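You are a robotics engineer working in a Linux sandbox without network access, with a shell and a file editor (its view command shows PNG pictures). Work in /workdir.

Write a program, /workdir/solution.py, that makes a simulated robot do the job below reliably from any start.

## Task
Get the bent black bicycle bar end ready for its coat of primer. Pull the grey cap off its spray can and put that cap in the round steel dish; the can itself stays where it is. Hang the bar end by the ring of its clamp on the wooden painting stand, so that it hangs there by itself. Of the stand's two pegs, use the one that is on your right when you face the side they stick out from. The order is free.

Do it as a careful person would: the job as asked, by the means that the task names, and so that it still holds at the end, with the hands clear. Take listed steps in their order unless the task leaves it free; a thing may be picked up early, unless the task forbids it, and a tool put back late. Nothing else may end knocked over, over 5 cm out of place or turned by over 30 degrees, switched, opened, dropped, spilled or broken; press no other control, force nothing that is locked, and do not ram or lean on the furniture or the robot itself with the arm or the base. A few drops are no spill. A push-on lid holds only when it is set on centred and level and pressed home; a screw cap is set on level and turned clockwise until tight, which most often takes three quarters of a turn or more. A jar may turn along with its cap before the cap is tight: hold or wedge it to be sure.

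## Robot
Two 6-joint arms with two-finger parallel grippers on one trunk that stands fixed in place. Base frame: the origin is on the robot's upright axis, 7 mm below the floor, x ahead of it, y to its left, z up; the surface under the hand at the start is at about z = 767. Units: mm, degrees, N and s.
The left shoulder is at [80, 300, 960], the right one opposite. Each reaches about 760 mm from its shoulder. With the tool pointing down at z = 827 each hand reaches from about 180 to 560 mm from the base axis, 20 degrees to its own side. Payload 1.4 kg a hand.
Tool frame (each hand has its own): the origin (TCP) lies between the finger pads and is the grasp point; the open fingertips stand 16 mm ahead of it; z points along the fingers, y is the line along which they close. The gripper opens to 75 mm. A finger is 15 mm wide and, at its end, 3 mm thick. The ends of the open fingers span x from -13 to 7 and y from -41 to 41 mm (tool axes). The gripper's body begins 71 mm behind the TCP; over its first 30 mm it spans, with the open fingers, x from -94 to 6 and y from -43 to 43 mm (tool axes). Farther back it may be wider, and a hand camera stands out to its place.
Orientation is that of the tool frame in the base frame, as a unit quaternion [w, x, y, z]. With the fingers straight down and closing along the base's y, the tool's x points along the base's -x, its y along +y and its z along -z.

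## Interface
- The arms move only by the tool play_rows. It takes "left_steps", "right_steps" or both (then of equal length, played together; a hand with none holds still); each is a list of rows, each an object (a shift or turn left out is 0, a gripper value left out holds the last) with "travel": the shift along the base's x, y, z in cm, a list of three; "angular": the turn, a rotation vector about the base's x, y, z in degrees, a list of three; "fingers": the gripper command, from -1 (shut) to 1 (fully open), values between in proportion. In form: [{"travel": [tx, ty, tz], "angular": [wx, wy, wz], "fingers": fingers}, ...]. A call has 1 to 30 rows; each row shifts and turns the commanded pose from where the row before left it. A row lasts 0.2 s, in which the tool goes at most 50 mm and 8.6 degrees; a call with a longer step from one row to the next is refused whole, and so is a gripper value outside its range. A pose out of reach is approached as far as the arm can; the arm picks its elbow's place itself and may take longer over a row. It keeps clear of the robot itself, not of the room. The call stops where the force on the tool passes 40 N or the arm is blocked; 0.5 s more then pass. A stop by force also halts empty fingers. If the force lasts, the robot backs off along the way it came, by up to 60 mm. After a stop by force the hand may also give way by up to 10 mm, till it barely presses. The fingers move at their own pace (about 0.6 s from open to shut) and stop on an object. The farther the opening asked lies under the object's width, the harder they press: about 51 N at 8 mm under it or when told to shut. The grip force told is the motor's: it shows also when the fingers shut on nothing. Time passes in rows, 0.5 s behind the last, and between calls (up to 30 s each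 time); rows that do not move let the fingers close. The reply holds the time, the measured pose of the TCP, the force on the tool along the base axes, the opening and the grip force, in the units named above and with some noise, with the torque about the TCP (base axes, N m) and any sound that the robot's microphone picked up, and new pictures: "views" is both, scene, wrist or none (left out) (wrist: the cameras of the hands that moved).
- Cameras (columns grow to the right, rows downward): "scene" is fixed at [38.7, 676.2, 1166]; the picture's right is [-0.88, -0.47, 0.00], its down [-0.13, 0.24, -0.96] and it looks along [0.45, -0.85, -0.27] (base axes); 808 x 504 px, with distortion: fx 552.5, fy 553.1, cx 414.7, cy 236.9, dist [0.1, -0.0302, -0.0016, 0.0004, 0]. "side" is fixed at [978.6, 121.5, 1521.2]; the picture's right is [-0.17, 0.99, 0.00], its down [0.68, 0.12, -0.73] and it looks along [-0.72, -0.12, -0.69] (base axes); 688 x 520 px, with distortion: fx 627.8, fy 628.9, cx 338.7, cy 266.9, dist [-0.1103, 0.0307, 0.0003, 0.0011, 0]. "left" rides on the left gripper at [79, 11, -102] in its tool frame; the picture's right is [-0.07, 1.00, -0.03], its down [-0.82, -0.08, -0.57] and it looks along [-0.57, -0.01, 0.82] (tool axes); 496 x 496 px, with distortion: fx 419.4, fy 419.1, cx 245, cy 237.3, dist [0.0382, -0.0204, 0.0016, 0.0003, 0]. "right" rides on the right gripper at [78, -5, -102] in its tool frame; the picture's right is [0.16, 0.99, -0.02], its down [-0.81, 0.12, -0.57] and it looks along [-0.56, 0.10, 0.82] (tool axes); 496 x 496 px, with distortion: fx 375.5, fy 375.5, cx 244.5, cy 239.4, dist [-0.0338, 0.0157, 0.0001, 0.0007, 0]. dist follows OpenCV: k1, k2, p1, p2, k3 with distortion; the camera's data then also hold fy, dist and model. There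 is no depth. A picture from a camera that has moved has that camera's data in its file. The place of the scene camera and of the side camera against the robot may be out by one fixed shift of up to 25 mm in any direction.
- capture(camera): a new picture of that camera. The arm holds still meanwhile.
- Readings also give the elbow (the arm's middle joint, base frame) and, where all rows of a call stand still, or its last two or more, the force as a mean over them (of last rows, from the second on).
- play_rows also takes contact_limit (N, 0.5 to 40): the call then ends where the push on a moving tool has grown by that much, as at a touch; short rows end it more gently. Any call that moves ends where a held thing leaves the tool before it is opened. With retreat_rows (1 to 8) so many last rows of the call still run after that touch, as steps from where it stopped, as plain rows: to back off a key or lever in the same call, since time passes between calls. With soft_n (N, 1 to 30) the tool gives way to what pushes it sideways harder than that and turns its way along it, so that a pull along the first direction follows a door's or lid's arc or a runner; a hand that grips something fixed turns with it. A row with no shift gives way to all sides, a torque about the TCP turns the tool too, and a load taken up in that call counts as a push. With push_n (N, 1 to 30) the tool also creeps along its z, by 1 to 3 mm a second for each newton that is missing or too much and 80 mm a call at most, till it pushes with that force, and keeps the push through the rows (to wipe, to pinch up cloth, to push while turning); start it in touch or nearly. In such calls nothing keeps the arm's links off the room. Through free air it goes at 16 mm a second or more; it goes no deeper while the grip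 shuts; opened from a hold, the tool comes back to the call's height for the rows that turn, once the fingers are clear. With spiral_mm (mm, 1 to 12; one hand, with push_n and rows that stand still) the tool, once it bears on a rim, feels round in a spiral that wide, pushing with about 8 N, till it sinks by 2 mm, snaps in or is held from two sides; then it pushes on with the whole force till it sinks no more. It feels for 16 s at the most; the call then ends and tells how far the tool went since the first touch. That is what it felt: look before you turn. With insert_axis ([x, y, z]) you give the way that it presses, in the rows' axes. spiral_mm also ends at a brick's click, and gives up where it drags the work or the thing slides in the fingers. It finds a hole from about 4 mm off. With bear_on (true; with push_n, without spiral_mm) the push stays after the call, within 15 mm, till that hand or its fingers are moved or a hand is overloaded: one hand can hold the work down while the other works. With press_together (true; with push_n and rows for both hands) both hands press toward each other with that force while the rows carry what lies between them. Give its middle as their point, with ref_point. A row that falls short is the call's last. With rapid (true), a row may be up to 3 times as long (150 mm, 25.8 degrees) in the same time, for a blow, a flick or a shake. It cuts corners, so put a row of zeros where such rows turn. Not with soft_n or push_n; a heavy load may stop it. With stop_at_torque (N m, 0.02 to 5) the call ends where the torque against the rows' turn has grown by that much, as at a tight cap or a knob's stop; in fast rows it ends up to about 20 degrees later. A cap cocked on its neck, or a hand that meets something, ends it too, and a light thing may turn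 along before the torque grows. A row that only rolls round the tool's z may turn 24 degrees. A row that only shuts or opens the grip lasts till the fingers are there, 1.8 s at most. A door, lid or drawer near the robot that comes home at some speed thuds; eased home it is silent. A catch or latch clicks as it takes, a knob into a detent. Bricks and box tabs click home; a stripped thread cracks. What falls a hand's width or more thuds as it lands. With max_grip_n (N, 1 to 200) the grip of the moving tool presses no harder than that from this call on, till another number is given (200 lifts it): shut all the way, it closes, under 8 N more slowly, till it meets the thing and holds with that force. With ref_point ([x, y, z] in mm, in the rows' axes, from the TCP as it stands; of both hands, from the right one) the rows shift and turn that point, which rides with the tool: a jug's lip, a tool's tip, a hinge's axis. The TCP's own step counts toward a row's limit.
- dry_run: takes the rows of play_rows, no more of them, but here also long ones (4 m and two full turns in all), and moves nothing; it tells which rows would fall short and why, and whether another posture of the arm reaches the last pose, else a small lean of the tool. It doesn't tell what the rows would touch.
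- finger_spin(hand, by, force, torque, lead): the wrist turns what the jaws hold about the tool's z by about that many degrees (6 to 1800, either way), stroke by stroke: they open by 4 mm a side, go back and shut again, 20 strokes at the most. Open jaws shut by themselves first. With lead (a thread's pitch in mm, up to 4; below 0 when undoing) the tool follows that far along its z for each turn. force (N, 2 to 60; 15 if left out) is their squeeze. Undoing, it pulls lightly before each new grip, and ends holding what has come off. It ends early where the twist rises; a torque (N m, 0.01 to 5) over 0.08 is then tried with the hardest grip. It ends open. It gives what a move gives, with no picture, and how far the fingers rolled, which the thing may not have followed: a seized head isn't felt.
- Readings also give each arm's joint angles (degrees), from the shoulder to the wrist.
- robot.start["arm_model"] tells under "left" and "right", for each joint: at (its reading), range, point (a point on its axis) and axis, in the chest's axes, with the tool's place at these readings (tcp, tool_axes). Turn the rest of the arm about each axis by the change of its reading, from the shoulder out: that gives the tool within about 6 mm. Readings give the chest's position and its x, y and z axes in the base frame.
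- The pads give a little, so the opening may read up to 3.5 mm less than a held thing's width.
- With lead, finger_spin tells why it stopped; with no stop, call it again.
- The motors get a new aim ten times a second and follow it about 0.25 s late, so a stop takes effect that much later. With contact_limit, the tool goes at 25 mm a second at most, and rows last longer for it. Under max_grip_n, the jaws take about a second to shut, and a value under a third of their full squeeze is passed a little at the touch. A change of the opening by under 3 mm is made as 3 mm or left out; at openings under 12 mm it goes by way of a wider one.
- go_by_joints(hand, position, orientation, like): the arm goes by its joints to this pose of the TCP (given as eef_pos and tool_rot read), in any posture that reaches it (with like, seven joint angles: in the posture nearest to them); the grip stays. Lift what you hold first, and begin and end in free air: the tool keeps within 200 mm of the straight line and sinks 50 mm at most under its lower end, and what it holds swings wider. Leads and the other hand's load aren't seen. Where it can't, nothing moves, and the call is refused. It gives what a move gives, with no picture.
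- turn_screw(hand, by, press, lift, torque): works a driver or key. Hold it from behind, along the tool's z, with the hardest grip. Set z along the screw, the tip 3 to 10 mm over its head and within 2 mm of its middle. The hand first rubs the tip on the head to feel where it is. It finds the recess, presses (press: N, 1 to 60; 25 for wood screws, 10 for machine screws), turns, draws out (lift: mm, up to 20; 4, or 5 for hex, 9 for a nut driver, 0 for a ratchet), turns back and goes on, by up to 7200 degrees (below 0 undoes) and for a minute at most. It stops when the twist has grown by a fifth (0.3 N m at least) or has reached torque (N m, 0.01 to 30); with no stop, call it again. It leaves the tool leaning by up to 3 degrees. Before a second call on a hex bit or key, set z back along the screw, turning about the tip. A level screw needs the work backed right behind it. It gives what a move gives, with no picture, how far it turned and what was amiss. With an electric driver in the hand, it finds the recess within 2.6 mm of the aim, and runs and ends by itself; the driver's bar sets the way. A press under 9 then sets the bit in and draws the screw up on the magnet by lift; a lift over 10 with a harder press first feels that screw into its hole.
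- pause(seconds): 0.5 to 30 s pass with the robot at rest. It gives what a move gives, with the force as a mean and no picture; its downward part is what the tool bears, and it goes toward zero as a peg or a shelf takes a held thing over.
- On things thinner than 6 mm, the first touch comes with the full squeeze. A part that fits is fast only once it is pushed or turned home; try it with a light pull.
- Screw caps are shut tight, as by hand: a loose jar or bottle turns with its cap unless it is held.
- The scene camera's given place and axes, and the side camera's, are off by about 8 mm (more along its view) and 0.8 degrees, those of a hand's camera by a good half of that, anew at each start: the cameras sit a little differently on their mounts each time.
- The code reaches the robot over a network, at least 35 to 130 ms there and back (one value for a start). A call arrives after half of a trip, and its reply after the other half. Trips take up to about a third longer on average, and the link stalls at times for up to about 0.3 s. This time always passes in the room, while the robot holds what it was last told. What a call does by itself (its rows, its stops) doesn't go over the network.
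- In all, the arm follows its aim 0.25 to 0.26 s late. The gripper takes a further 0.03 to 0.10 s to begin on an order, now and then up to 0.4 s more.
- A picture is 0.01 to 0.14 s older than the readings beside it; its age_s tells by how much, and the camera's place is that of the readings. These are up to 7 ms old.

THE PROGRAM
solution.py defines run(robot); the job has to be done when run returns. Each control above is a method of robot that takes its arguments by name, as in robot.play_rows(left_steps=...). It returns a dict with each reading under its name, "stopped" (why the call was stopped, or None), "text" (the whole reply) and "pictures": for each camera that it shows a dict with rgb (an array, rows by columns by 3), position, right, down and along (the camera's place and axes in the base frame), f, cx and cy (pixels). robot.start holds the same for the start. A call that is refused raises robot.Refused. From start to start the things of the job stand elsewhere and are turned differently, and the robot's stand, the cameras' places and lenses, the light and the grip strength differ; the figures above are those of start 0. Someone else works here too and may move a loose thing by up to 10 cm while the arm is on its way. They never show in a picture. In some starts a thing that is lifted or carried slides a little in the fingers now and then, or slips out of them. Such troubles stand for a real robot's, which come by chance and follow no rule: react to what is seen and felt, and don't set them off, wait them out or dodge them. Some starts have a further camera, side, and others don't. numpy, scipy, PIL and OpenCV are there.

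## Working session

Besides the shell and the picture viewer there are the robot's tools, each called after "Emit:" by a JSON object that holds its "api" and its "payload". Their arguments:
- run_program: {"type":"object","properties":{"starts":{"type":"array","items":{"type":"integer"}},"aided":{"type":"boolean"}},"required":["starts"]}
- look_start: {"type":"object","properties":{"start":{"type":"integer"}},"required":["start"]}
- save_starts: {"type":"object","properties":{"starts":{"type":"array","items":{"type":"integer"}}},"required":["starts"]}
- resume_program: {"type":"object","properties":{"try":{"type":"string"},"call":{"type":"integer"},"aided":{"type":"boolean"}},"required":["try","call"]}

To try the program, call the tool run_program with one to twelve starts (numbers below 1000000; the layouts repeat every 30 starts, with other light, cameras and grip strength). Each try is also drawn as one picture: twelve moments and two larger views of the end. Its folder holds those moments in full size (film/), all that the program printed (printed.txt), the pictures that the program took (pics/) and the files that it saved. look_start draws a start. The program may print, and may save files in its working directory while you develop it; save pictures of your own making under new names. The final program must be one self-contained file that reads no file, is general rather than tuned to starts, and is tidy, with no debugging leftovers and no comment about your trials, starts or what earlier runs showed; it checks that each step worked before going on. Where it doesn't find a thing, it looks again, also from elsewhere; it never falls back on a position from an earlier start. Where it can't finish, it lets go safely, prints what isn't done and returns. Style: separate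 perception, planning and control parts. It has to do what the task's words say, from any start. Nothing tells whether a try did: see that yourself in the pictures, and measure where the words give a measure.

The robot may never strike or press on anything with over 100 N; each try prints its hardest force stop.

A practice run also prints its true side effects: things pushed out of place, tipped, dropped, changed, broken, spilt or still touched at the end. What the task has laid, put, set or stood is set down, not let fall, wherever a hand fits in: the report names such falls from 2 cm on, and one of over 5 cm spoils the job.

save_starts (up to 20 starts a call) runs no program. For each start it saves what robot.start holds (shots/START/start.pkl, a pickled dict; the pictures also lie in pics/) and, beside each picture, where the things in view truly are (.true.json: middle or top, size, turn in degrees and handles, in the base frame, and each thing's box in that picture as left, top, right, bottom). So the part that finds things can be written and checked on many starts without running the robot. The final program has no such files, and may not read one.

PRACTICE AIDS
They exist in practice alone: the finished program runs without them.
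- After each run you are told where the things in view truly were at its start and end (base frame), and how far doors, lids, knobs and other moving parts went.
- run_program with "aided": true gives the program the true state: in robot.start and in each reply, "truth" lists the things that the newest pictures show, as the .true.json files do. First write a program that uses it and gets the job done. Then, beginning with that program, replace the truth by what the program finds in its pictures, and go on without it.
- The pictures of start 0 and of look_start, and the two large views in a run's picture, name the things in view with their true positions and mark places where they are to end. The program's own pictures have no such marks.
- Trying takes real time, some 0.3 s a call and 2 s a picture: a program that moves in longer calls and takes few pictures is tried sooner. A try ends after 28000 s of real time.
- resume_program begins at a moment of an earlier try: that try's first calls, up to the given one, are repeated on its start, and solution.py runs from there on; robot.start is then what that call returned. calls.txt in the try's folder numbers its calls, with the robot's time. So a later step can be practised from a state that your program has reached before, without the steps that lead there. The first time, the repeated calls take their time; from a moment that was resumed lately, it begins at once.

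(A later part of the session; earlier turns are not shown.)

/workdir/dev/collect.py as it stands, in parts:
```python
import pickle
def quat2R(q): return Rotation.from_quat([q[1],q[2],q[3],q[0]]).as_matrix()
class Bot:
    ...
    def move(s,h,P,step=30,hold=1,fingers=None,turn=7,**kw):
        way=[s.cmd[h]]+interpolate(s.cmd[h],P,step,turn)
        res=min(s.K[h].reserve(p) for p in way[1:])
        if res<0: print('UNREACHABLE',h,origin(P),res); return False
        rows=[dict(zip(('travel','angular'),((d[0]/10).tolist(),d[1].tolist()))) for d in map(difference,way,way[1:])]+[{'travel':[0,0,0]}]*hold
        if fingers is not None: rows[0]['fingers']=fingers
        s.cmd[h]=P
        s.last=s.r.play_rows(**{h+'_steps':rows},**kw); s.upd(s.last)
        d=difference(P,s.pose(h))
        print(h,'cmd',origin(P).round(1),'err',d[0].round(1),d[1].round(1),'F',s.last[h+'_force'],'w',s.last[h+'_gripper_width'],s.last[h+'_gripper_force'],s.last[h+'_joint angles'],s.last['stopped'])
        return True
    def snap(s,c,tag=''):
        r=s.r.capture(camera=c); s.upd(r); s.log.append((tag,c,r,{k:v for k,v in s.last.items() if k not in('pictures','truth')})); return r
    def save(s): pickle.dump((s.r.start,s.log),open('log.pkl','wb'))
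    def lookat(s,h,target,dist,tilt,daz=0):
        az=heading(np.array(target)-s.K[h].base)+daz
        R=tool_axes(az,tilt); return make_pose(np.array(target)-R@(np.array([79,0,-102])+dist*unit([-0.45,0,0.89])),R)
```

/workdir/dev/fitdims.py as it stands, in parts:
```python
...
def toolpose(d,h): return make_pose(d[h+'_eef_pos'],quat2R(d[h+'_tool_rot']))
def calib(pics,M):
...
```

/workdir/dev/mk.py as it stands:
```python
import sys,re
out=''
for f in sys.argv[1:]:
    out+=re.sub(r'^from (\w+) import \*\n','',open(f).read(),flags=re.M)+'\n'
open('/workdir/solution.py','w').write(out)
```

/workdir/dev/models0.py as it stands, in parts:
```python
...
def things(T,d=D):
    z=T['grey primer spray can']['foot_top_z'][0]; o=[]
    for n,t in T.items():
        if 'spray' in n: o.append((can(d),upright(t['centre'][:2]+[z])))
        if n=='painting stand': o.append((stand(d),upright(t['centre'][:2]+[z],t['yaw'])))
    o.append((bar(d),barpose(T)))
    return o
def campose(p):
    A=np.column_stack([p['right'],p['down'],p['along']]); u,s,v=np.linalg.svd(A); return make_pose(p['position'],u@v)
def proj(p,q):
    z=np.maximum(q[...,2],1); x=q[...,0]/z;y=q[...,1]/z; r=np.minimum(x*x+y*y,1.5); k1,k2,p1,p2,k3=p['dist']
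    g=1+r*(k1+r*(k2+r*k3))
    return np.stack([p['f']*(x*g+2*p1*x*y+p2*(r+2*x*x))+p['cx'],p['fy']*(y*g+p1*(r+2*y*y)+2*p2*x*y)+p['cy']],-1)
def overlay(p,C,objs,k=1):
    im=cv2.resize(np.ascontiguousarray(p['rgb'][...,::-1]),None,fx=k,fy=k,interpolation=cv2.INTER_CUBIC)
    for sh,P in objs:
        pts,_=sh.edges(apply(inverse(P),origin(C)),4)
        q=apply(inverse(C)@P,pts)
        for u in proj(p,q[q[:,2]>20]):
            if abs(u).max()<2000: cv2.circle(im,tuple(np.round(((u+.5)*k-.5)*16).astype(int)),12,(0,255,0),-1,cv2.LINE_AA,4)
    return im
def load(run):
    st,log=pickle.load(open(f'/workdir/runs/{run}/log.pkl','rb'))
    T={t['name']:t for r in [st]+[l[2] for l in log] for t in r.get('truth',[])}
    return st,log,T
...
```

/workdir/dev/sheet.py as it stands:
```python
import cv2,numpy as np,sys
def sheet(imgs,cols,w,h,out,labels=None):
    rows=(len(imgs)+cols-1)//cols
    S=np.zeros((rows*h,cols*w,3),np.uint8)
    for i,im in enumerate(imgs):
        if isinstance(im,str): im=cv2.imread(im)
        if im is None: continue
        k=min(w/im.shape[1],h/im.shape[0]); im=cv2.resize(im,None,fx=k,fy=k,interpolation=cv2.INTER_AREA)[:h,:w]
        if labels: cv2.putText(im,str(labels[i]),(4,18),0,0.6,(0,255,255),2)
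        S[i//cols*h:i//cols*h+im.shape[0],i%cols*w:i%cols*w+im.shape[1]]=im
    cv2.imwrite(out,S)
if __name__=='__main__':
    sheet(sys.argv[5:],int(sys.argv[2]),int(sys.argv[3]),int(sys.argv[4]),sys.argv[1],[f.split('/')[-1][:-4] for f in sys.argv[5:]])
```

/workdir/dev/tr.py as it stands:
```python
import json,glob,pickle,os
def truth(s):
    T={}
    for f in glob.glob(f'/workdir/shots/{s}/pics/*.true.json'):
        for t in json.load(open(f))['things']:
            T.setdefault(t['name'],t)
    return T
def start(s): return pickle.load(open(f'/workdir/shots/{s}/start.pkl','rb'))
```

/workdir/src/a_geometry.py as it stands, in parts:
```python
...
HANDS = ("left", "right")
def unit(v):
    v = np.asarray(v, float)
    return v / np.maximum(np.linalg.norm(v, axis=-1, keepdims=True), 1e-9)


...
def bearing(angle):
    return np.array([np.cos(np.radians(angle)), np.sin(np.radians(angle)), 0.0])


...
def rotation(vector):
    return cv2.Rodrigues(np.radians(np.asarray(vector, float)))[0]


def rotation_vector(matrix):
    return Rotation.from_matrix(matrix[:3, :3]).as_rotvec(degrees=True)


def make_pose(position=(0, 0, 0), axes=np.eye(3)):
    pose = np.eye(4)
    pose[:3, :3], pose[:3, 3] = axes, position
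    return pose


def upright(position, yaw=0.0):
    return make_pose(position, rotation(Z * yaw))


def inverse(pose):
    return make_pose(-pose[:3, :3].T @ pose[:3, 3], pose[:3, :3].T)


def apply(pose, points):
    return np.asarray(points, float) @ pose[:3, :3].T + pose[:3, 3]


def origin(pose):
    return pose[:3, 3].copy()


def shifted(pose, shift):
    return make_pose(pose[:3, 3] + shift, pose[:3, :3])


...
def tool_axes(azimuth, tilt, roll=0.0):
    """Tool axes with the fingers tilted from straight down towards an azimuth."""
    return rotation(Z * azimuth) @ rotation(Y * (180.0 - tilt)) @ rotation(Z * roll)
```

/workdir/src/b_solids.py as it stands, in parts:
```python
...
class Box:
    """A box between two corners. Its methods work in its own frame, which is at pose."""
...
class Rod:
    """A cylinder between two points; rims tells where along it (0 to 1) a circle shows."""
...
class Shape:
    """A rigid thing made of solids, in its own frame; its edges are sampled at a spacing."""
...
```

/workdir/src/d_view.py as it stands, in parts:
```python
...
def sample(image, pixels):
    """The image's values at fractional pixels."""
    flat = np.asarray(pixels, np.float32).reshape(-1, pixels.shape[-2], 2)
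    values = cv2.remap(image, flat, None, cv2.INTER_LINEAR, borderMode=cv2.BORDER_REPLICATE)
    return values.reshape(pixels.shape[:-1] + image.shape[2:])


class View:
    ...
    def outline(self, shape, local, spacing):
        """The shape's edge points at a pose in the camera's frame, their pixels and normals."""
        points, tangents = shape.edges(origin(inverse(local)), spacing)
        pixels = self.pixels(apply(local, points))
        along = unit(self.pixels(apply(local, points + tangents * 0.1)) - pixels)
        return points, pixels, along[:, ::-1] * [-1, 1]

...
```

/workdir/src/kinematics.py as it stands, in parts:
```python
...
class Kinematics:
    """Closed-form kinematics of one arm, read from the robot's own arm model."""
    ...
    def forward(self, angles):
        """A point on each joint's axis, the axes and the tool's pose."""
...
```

View /workdir/dev/s1.jpg

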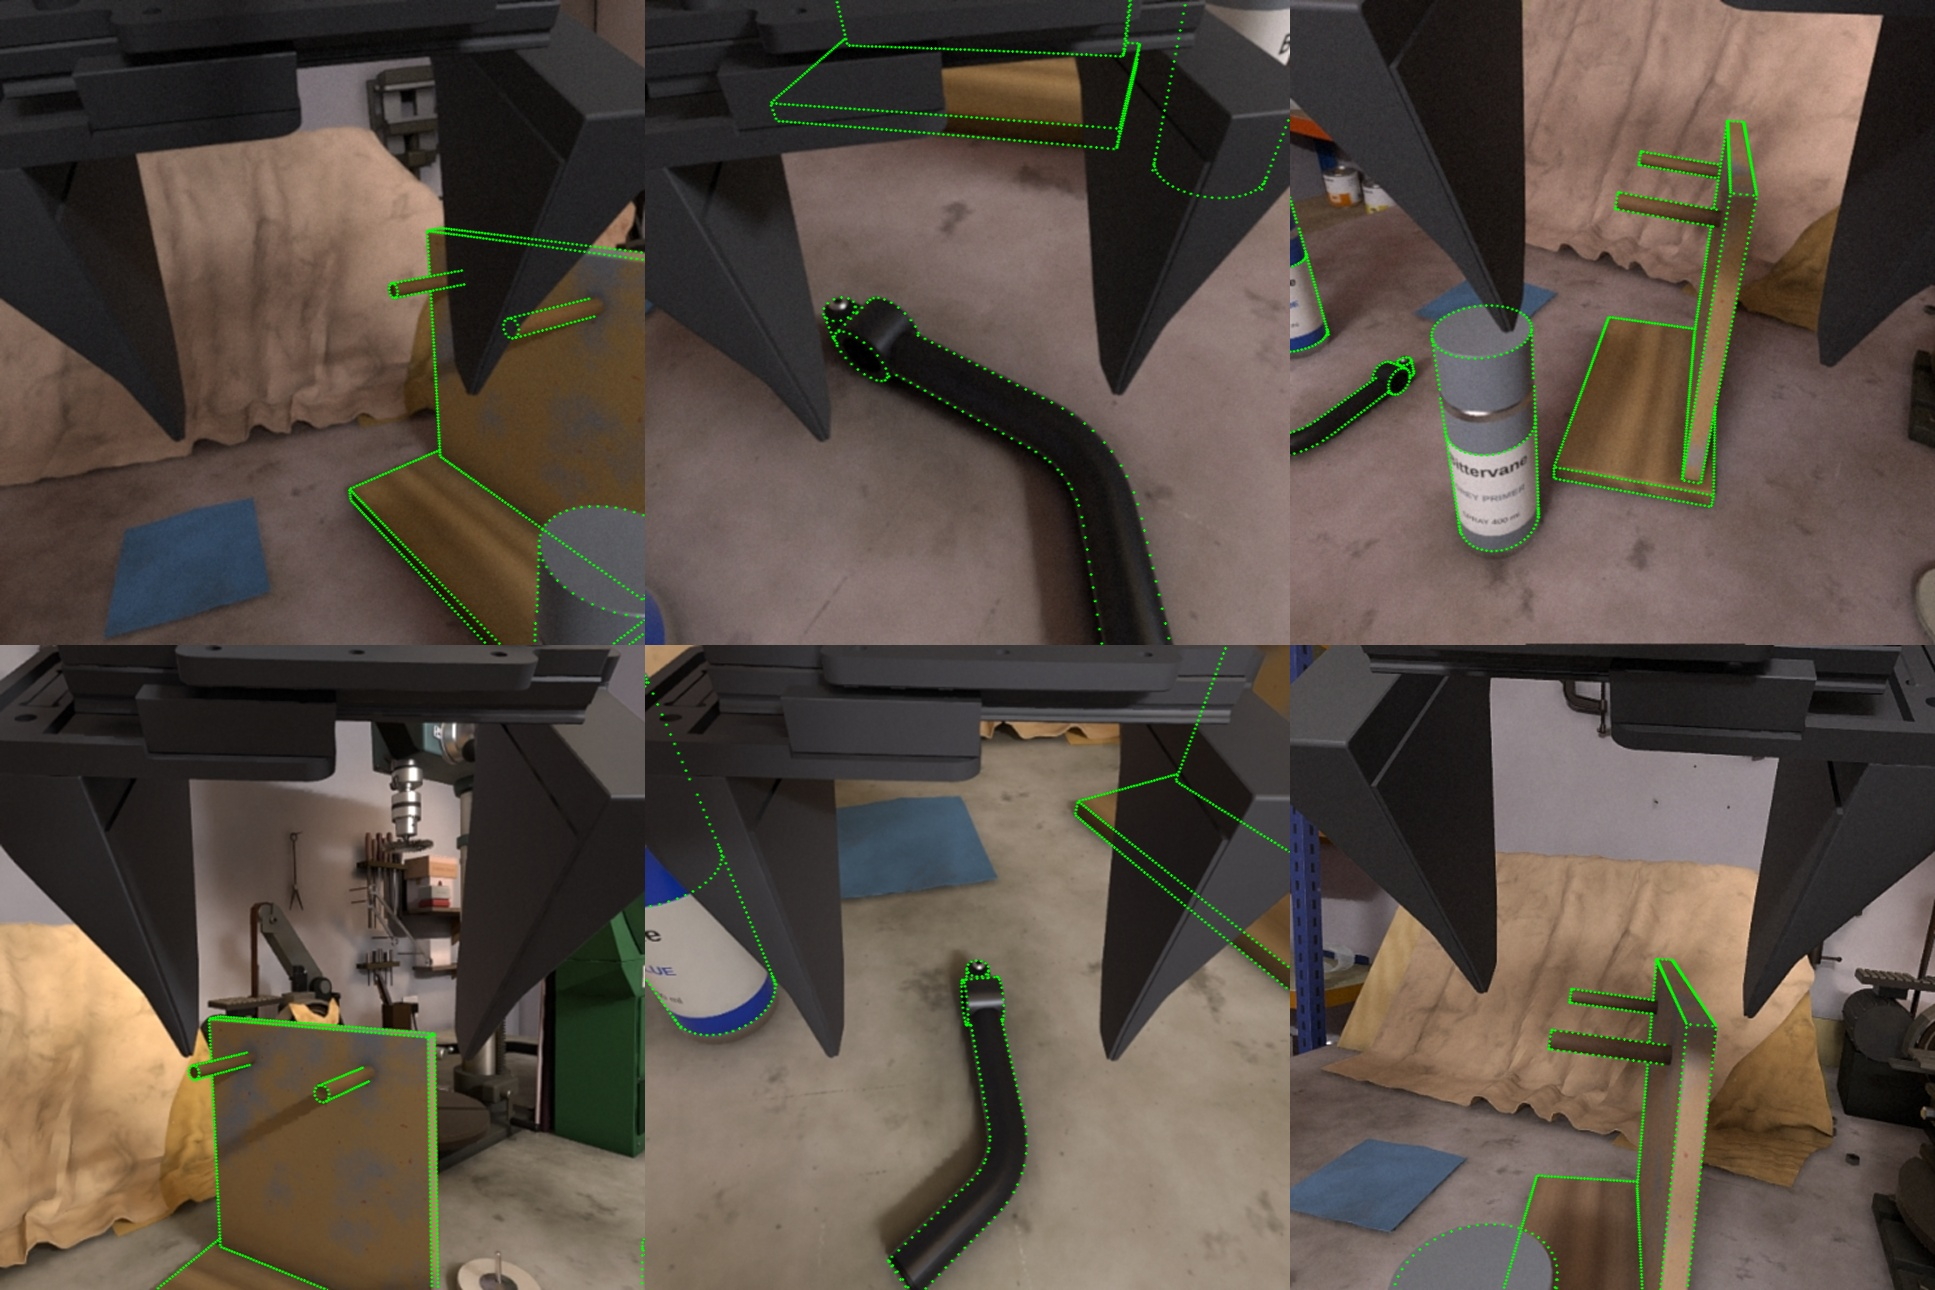

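```bash
cd /workdir/dev && cat > t4.py <<'E'
from fitdims import *
O=pickle.load(open('poses.pkl','rb'))
for run in sorted(set(o['run'] for o in O)):
  for h in HANDS:
    L=[o for o in O if o['run']==run and o['h']==h and o['n']>200]
    e=np.array([np.r_[origin(E),rotation_vector(E)] for E in [inverse(o['Tt'])@inverse(o['E'])@o['Tt'] for o in L]])
    print(run,h,e.mean(0),e.std(0))
d={**D,'l0':12.0,'l1':118.4,'base_t':15.4,'bw':128.9,'b0':45.7,'b1':62.8,'peg_z':253.4,'peg_y':0.5,'peg_t':4.0,'peg_r':6,'corner':111.6,'bend':55.4,'tail':77.1,'bend_r':45.2,'lug_x':21.3,'lug_r':7.5}
ims=[]
def get(s,i):
    o=[o for o in O if o['run'][9:]==s and o['i']==i][0]; st,log,T=load(o['run']); h=o['h']; p=log[i][2]['pictures'][h]
    M=calib([l[2]['pictures'][h] for l in log if l[1]==h][:3],inverse(toolpose(st,h))@campose(st['pictures'][h]))
    return p,inverse(o['E'])@o['Tt']@M,T
def zoom(s,i,name,r,dz=0):
    p,C,T=get(s,i); t=T[name]; u=proj(p,apply(inverse(C),np.array(t.get('centre',t.get('top')))+dz)); k=225/r
    ds=T['steel parts dish'];z0,z1=ds['foot_top_z'];R=ds['size'][1]/2
    p=dict(p,rgb=(255*(p['rgb']/255)**.7).astype('uint8'))
    im=overlay(p,C,things(T,d)+[(Shape(Rod([0,0,z1-.2],[0,0,z1],R,[1]),Rod([0,0,z0+1],[0,0,z0+1.2],R-14,[1])),upright(ds['centre'][:2]+[0]))],k)
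    ims.append(cv2.getRectSubPix(im,(450,450),tuple(u*k))[::-1,::-1].copy())
zoom('4',19,'right dowel',75);zoom('28',6,'right dowel',75);zoom('11',26,'pinch bolt',60,-X*20);zoom('17',26,'pinch bolt',60,-X*20)
zoom('28',17,'grey primer spray can',110,Z*25);zoom('11',15,'grey primer can cap',110);zoom('28',12,'steel parts dish',120);zoom('17',13,'steel parts dish',100)
sheet(ims,4,450,450,'s1.jpg')
for s,i in(('28',17),('4',17)):
    p,C,T=get(s,i);c=T['grey primer spray can'];c0=np.array(c['centre'][:2]+[c['foot_top_z'][0]]);f=unit((origin(C)-c0)*[1,1,0])
    P=np.array([[c0+33*rotation(Z*a)@f+Z*z for a in range(-40,41,10)] for z in range(0,210,2)])
    pr=np.median(sample(np.float32(p['rgb']).mean(2),proj(p,P)),1); print(' '.join(f'{z}:{int(v)}' for z,v in zip(range(0,210,2),pr) if z<40 or 112<z<126 or 138<z<164 or z>194))
E
python3 t4.py
```

```text
004_start11 left [ 0.9  3.3  1.2 -0.   1.6  4.5] [1.7 3.4 0.7 0.5 0.3 0.3]
004_start11 right [ 1.3 -2.6  1.4  1.8  1.3  0. ] [1.7 1.9 1.1 0.6 0.5 0.3]
004_start17 left [ 0.6 -0.3  0.4  1.6  0.6  2.8] [1.2 1.2 1.  0.3 0.6 0.3]
004_start17 right [ 2.5 -1.5  2.2  0.1  1.5 -1.3] [1.3 1.8 0.7 0.6 0.2 0.4]
004_start28 left [ 0.8 -0.1 -2.7 -1.2  0.5 -1.5] [0.8 0.9 1.9 0.4 0.5 0.1]
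004_start28 right [-0.   0.2 -1.   1.2  0.5  1.2] [0.4 0.9 0.9 0.3 0.4 0.1]
004_start4 left [ 1.4 -0.7 -0.4  0.1  0.4 -0.5] [0.7 1.6 1.4 0.2 0.2 0.2]
004_start4 right [ 1.2  2.8 -0.9  0.2  0.6  0.8] [0.8 1.1 1.6 0.1 0.1 0.2]
0:90 2:84 4:77 6:67 8:59 10:59 12:58 14:55 16:56 18:56 20:56 22:54 24:53 26:52 28:52 30:52 32:53 34:52 36:52 38:53 114:79 116:80 118:84 120:87 122:88 124:90 140:95 142:95 144:95 146:95 148:94 150:92 152:93 154:94 156:95 158:95 160:95 162:95 196:94 198:92 200:91 202:89 204:88 206:88 208:90
0:131 2:131 4:130 6:131 8:131 10:130 12:130 14:131 16:132 18:132 20:131 22:132 24:132 26:132 28:131 30:131 32:131 34:131 36:131 38:131 114:105 116:106 118:107 120:108 122:108 124:108 140:111 142:112 144:112 146:110 148:108 150:106 152:105 154:106 156:106 158:107 160:107 162:108 196:111 198:110 200:110 202:109 204:108 206:109 208:110
```

View /workdir/dev/s1.jpg

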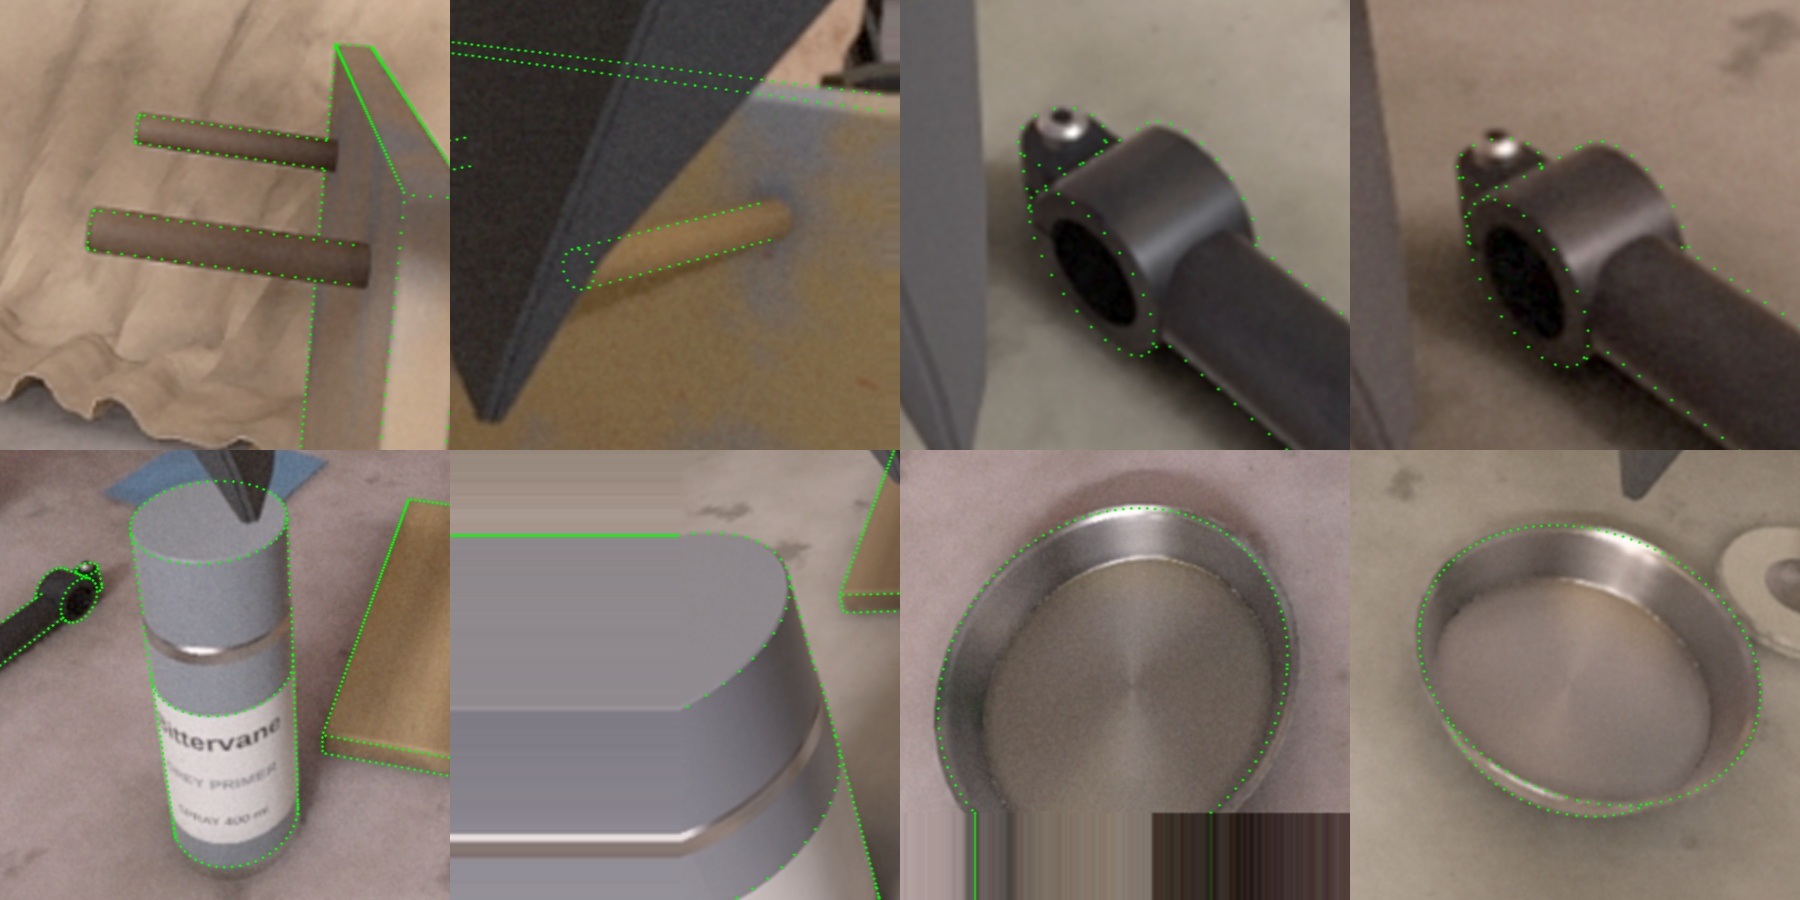

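```bash
cd /workdir
cd dev && cat > t5.py <<'E'
from fitdims import *
from kinematics import *
ims=[]
for s,c in((8,'scene'),(26,'scene'),(4,'scene'),(9,'side'),(6,'side'),(19,'scene')):
    d=start(s);p=d['pictures'][c];objs=[(Shape(Box([-110,-400,795],[120,400,855]),Rod([0,0,855],[0,0,1400],25)),np.eye(4))]
    for h in HANDS:
        K=Kinematics(d['arm_model'][h],np.array(d['chest position'])); pts,ax,tool=K.forward(K.at)
        objs.append((Shape(Box([-86,-82,-82],[-2,82,-66]),Rod([-44,0,-82],[-44,0,-196],30),Box([72,-13,-124],[98,13,-98]),Rod([-80,0,-166],[-130,0,-166],32)),tool))
        objs.append((Shape(Rod(pts[1],pts[2],35),Rod(pts[2],pts[3],35),Rod(pts[3]-Y*35,pts[3]+Y*35,33)),np.eye(4)))
    p=dict(p,rgb=(255*(p['rgb']/255)**.6).astype('uint8'))
    ims.append(overlay(p,campose(p),objs))
sheet(ims,2,808,505,'s1.jpg')
E
python3 t5.py
```

```text
(no output)
```

View /workdir/dev/s1.jpg

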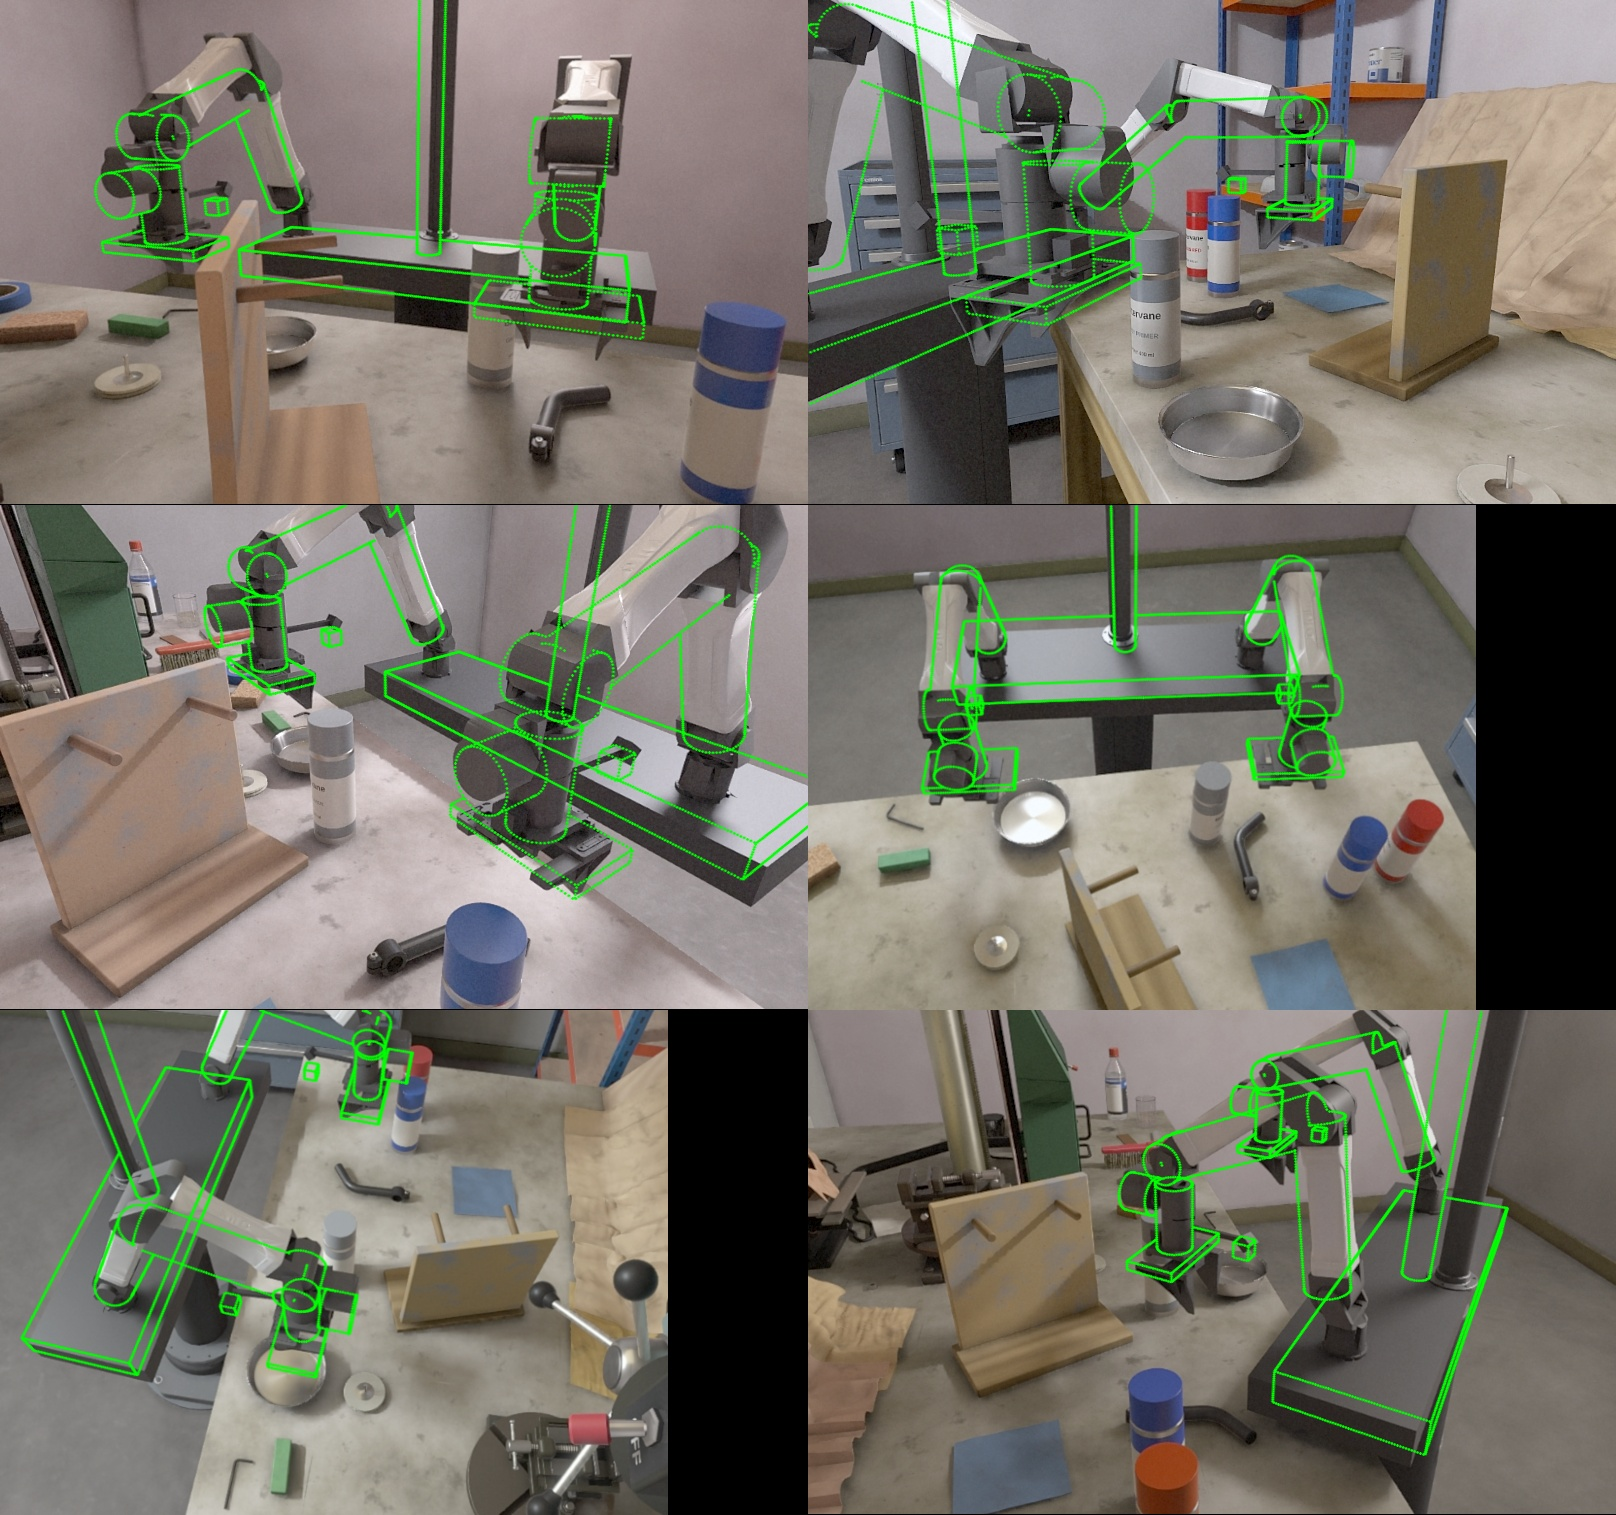

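```bash
cd /workdir && sed -i "s/        print(h,'cmd'/        print(file=LOG,flush=True,*(h,'cmd'/; s/s.last\[h+'_joint angles'\],s.last\['stopped'\])/s.last['stopped'],s.last.get('sound','')))/; s/^import pickle/import pickle; LOG=open('log.txt','w')/" dev/collect.py && cat > dev/run2.py <<'E'
def run(robot):
    b=Bot(robot); T=b.T
    def say(*a): print(*a,file=LOG,flush=True)
    def tr(*ns): say([(n,T[n].get('centre'),T[n].get('yaw'),T[n].get('tilt')) for n in ns])
    for h,sg in(('left',1),('right',-1)):
        b.move(h,make_pose(origin(b.cmd[h])*[1,1,0]+[0,0,1010],tool_axes(0,15)))
    z0=T['grey primer spray can']['foot_top_z'][0]
    t=T['right bar end']; p=apply(upright(t['centre'],t['yaw']),[-68,29.2,0]); p[2]=z0+16.5
    B=upright(p,t['yaw'])@make_pose(axes=rotation(Y*2))
    G=make_pose(np.array([111.6,0,0])+55*bearing(-55.4),tool_axes(180-55.4,30)); G=G@make_pose([0,0,-6])
    P=B@G
    b.move('left',shifted(P,Z*120)); b.snap('left','pre')
    b.move('left',shifted(P,Z*45)); b.snap('left','pre')
    b.move('left',P,step=8); b.snap('left','at')
    b.move('left',P,fingers=-1,hold=4); b.snap('left','held')
    b.move('left',shifted(P,Z*60),step=12); b.snap('left','held'); tr('right bar end','pinch bolt')
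    robot.pause(seconds=30); b.snap('left','held'); tr('right bar end','pinch bolt')
    b.move('left',shifted(P,Z*260)); b.snap('left','held'); tr('right bar end','pinch bolt')
    t=T['right dowel']; PG=upright(np.array(t['top'])-[0,0,7],t['yaw'])@make_pose(axes=rotation(-X*4))
    H=lambda y,sw,dx=0:PG@make_pose([dx,y,0],rotation(Y*(90-sw)))@G
    b.move('left',H(-110,75)); b.snap('left','held'); tr('right bar end','pinch bolt')
    b.move('left',H(-70,70)); b.snap('left','held'); tr('right bar end','pinch bolt'); say(apply(H(-70,70)@inverse(G),[-22,0,3]))
    tip=apply(PG,[0,-50,0])
    for tilt,daz,dist in[(40,-15,260),(40,5,240),(40,25,240)]:
        if b.move('right',b.lookat('right',tip,dist,tilt,daz)): b.snap('right','obs')
    b.snap('scene');b.snap('side')
    for y in(-55,-45,-35,-20,-5):
        b.move('left',H(y,70),step=4); b.snap('right','ins'); tr('pinch bolt','painting stand')
    b.move('left',H(-5,50),turn=3);b.move('left',H(-5,30),turn=3); b.snap('right','ins'); tr('right bar end','pinch bolt','painting stand')
    b.move('left',b.cmd['left'],fingers=0,hold=4); b.snap('right','ins'); tr('right bar end','pinch bolt','painting stand')
    b.move('left',b.cmd['left']@make_pose([0,0,-50])); b.snap('right','ins'); tr('right bar end','pinch bolt','painting stand')
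    robot.pause(seconds=10); b.snap('right','ins'); tr('right bar end','pinch bolt','painting stand')
    b.save()
E
python3 dev/mk.py src/a_geometry.py src/kinematics.py dev/collect.py dev/run2.py
```

```text
(no output)
```

Emit:
{"api": "run_program", "payload": {"starts": [4], "aided": true}}

```text
start 4: the program ran to its end; ended at 76 s after 41 calls; force stops 0; side effects: primer can tipped; primer can was pushed out of place; primer can/cap was dropped, not set down; grey primer can cap was let fall 13 cm into its place; picture: runs/005_start4/film.png
truly, at the start (base frame, mm): grey primer spray can middle [478.0, -42.0, 843.0], turned 70.0 degrees; grey primer can cap middle [478.0, -42.0, 934.0], turned 70.0 degrees; steel parts dish middle [394.0, -269.0, 775.0], turned 5.0 degrees; right bar end middle [498.0, 260.0, 770.0], turned 173.0 degrees; right dowel top [638.0, -47.0, 1016.0], turned -165.0 degrees; bar of polishing compound middle [389.0, -435.0, 768.0], turned -94.0 degrees; polishing mop middle [541.0, -255.0, 778.0], turned -33.0 degrees; gloss blue spray can middle [583.0, 381.0, 843.0], turned -108.0 degrees; gloss blue can cap middle [583.0, 381.0, 934.0], turned -108.0 degrees; hex key middle [305.0, -428.0, 758.0], turned -80.0 degrees; pinch bolt middle [584.0, 220.0, 776.0], turned 173.0 degrees; gloss red spray can middle [585.0, 503.0, 843.0], turned -38.0 degrees; gloss red can cap middle [585.0, 503.0, 934.0], turned -38.0 degrees; sanding block middle [367.0, -620.0, 770.0], turned -129.0 degrees; blue rag middle [765.0, 259.0, 756.0], its own corners [[687.0, 330.0, 756.0], [693.0, 181.0, 756.0], [842.0, 188.0, 756.0], [836.0, 336.0, 756.0]], 100% lying open; painting stand middle [706.0, -28.0, 900.0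], turned -165.0 degrees
truly, at the end (base frame, mm): grey primer spray can middle [510.0, -140.0, 794.0], turned 18.0 degrees; grey primer can cap middle [532.0, -229.0, 800.0], turned 18.0 degrees; steel parts dish middle [394.0, -269.0, 775.0], turned 5.0 degrees; right bar end middle [630.0, -60.0, 787.0], turned -163.0 degrees; right dowel top [638.0, -47.0, 1016.0], turned -165.0 degrees; painting stand middle [706.0, -29.0, 900.0], turned -165.0 degrees; pinch bolt middle [708.0, -7.0, 788.0], turned -163.0 degrees; bar of polishing compound middle [389.0, -435.0, 768.0], turned -94.0 degrees; polishing mop middle [541.0, -255.0, 778.0], turned -33.0 degrees; hex key middle [305.0, -428.0, 758.0], turned -80.0 degrees; gloss blue can cap middle [583.0, 381.0, 934.0], turned -108.0 degrees; gloss blue spray can middle [583.0, 381.0, 843.0], turned -108.0 degrees; blue rag middle [765.0, 259.0, 756.0], its own corners [[687.0, 330.0, 756.0], [693.0, 181.0, 756.0], [842.0, 188.0, 756.0], [836.0, 336.0, 756.0]], 100% lying open; sanding block middle [367.0, -620.0, 770.0], turned -129.0 degrees; table vice screw middle [795.0, -415.0, 947.0], turned to 0.0 degrees (shut -634.0, open 2336.0)
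truly, parts that move: table vice screw turns from -634 (shut) to 2336 (open) degrees: 0 at the start, 0 to 0 on the way, 0 at the end
UNREACHABLE right [ 515.07749616  -24.33408916 1087.46471913] -90.0
UNREACHABLE right [ 545.84765899  -50.39339568 1079.59293394] -90.0
UNREACHABLE right [ 568.26526774  -74.38589333 1079.59293394] -90.0
```

```bash
cd /workdir && R=$(ls -d runs/*|tail -1); cat $R/log.txt; cd dev; python3 -c "
from models0 import *
st,log,T=load('$R'[5:])
L=[l[2]['pictures'][l[1]]['rgb'][::-1,::-1,::-1].copy() for l in log if l[1] in HANDS]
I=[0,1,2,4,7,8,9,10,11,13,16,len(L)-1]
sheet([L[i] for i in I],4,450,450,'s1.jpg',I)"
```

```text
left cmd [ 397.2  303.1 1010. ] err [-0.2  0.6 -4.5] [0.2 0.4 0.3] F [-0.8, -0.3, -3.0] w 74.9 0.0 None 
right cmd [ 396.9 -302.9 1010. ] err [-1.   0.2 -6.3] [-0.1  0.9 -0.1] F [-0.8, 0.4, -2.9] w 74.9 0.0 None 
left cmd [424.2 287.7 891.6] err [1.1 0.6 4.7] [ 0.2 -0.6  0. ] F [0.5, -0.2, 2.4] w 74.9 0.0 None 
left cmd [424.2 287.7 816.6] err [2.8 0.9 5. ] [ 0.2 -0.7  0.2] F [2.8, -0.2, 0.4] w 74.9 0.2 None 
left cmd [424.2 287.7 771.6] err [1.3 1.3 4.2] [ 0.1 -0.5  0.1] F [-0.1, 0.3, 2.1] w 74.9 0.0 None 
left cmd [424.2 287.7 771.6] err [1.3 1.3 4.1] [ 0.1 -0.5  0.1] F [-0.8, 0.2, 3.2] w 20.8 57.4 None 
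left cmd [424.2 287.7 831.6] err [-6.7 -0.  -7.3] [0.  1.6 0. ] F [5.1, 1.2, -2.5] w 20.8 56.8 None 
[('right bar end', [489.0, 259.0, 815.0], 173.0, 2), ('pinch bolt', [575.0, 220.0, 818.0], 173.0, 2)]
[('right bar end', [489.0, 259.0, 815.0], 173.0, 2), ('pinch bolt', [575.0, 220.0, 818.0], 173.0, 2)]
left cmd [ 424.2  287.7 1031.6] err [-2.9  0.1 -3.1] [0.2 0.7 0.1] F [-3.8, -1.1, -5.6] w 20.8 57.1 None 
[('right bar end', [493.0, 260.0, 1020.0], 173.0, 3), ('pinch bolt', [579.0, 220.0, 1024.0], 173.0, 3)]
left cmd [460.5  70.7 987.7] err [-7.9  4.8 -4.7] [ 0.7  1.7 -0.3] F [-6.3, 4.7, -3.4] w 20.8 56.7 None 
[('right bar end', [530.0, 76.0, 985.0], -167.0, 14), ('pinch bolt', [623.0, 68.0, 1001.0], -167.0, 14)]
left cmd [473.9  33.8 972.8] err [-7.3  4.8 -5.2] [ 0.7  2.1 -0.6] F [-3.1, 4.0, -1.4] w 20.8 57.4 None 
[('right bar end', [544.0, 40.0, 975.0], -168.0, 19), ('pinch bolt', [635.0, 31.0, 998.0], -168.0, 19)]
[ 639.09126073   24.83822312 1024.20127788]
left cmd [477.8  19.4 971.7] err [-4.1  4.1 -3.1] [ 0.2  1.3 -0.4] F [-4.4, 3.4, -2.8] w 20.8 56.9 None 
[('pinch bolt', [642.0, 17.0, 1001.0], -167.0, 19), ('painting stand', [706.0, -28.0, 900.0], -165.0, 0)]
left cmd [480.3   9.8 971. ] err [-3.3  6.3 -3.5] [0.5 1.1 0.1] F [-0.4, 1.2, -1.2] w 20.8 56.9 None 
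[('pinch bolt', [646.0, 10.0, 1000.0], -167.0, 19), ('painting stand', [706.0, -28.0, 900.0], -165.0, 0)]
left cmd [4.829e+02 1.000e-01 9.703e+02] err [-3.4  7.7 -4.9] [0.9 1.1 0.3] F [-3.8, 4.6, -2.4] w 20.8 56.7 None 
[('pinch bolt', [648.0, 3.0, 998.0], -167.0, 19), ('painting stand', [706.0, -28.0, 900.0], -165.0, 0)]
left cmd [486.8 -14.3 969.3] err [-1.4 10.  -3.6] [1.1 1.  0.5] F [-3.5, 5.3, -2.6] w 20.8 57.1 None 
[('pinch bolt', [655.0, -8.0, 997.0], -166.0, 19), ('painting stand', [706.0, -28.0, 900.0], -165.0, 0)]
left cmd [490.7 -28.8 968.2] err [-2.6  7.2 -4.2] [ 0.7  1.1 -0.1] F [-3.3, 5.6, -1.5] w 20.8 56.7 None 
[('pinch bolt', [658.0, -27.0, 994.0], -167.0, 19), ('painting stand', [706.0, -28.0, 900.0], -165.0, 0)]
left cmd [512.6 -19.7 924. ] err [10.5 -0.2 13.7] [-2.8 -2.   1.4] F [4.4, -1.7, 2.2] w 20.8 56.9 None 
left cmd [548.   -7.8 890.4] err [-2.8  1.4 -8. ] [ 0.3  1.3 -0.2] F [-0.4, 0.6, -1.2] w 20.8 56.9 None 
[('right bar end', [613.0, -9.0, 923.0], -168.0, 45), ('pinch bolt', [686.0, -22.0, 981.0], -168.0, 45), ('painting stand', [706.0, -28.0, 900.0], -165.0, 0)]
left cmd [548.   -7.8 890.4] err [-2.8  1.6 -8. ] [ 0.6  1.3 -0.3] F [-1.0, 0.6, -1.8] w 38.0 0.0 None 
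[('right bar end', [630.0, -60.0, 787.0], -163.0, 178), ('pinch bolt', [708.0, -7.0, 788.0], -163.0, 178), ('painting stand', [706.0, -29.0, 900.0], -165.0, 0)]
left cmd [ 4.998e+02 -1.000e-01  9.012e+02] err [ 1.9  0.8 -5.5] [ 1.1  0.9 -0.4] F [3.0, -2.1, -2.4] w 38.0 0.0 None 
[('right bar end', [630.0, -60.0, 787.0], -163.0, 178), ('pinch bolt', [708.0, -7.0, 788.0], -163.0, 178), ('painting stand', [706.0, -29.0, 900.0], -165.0, 0)]
[('right bar end', [630.0, -60.0, 787.0], -163.0, 178), ('pinch bolt', [708.0, -7.0, 788.0], -163.0, 178), ('painting stand', [706.0, -29.0, 900.0], -165.0, 0)]
```

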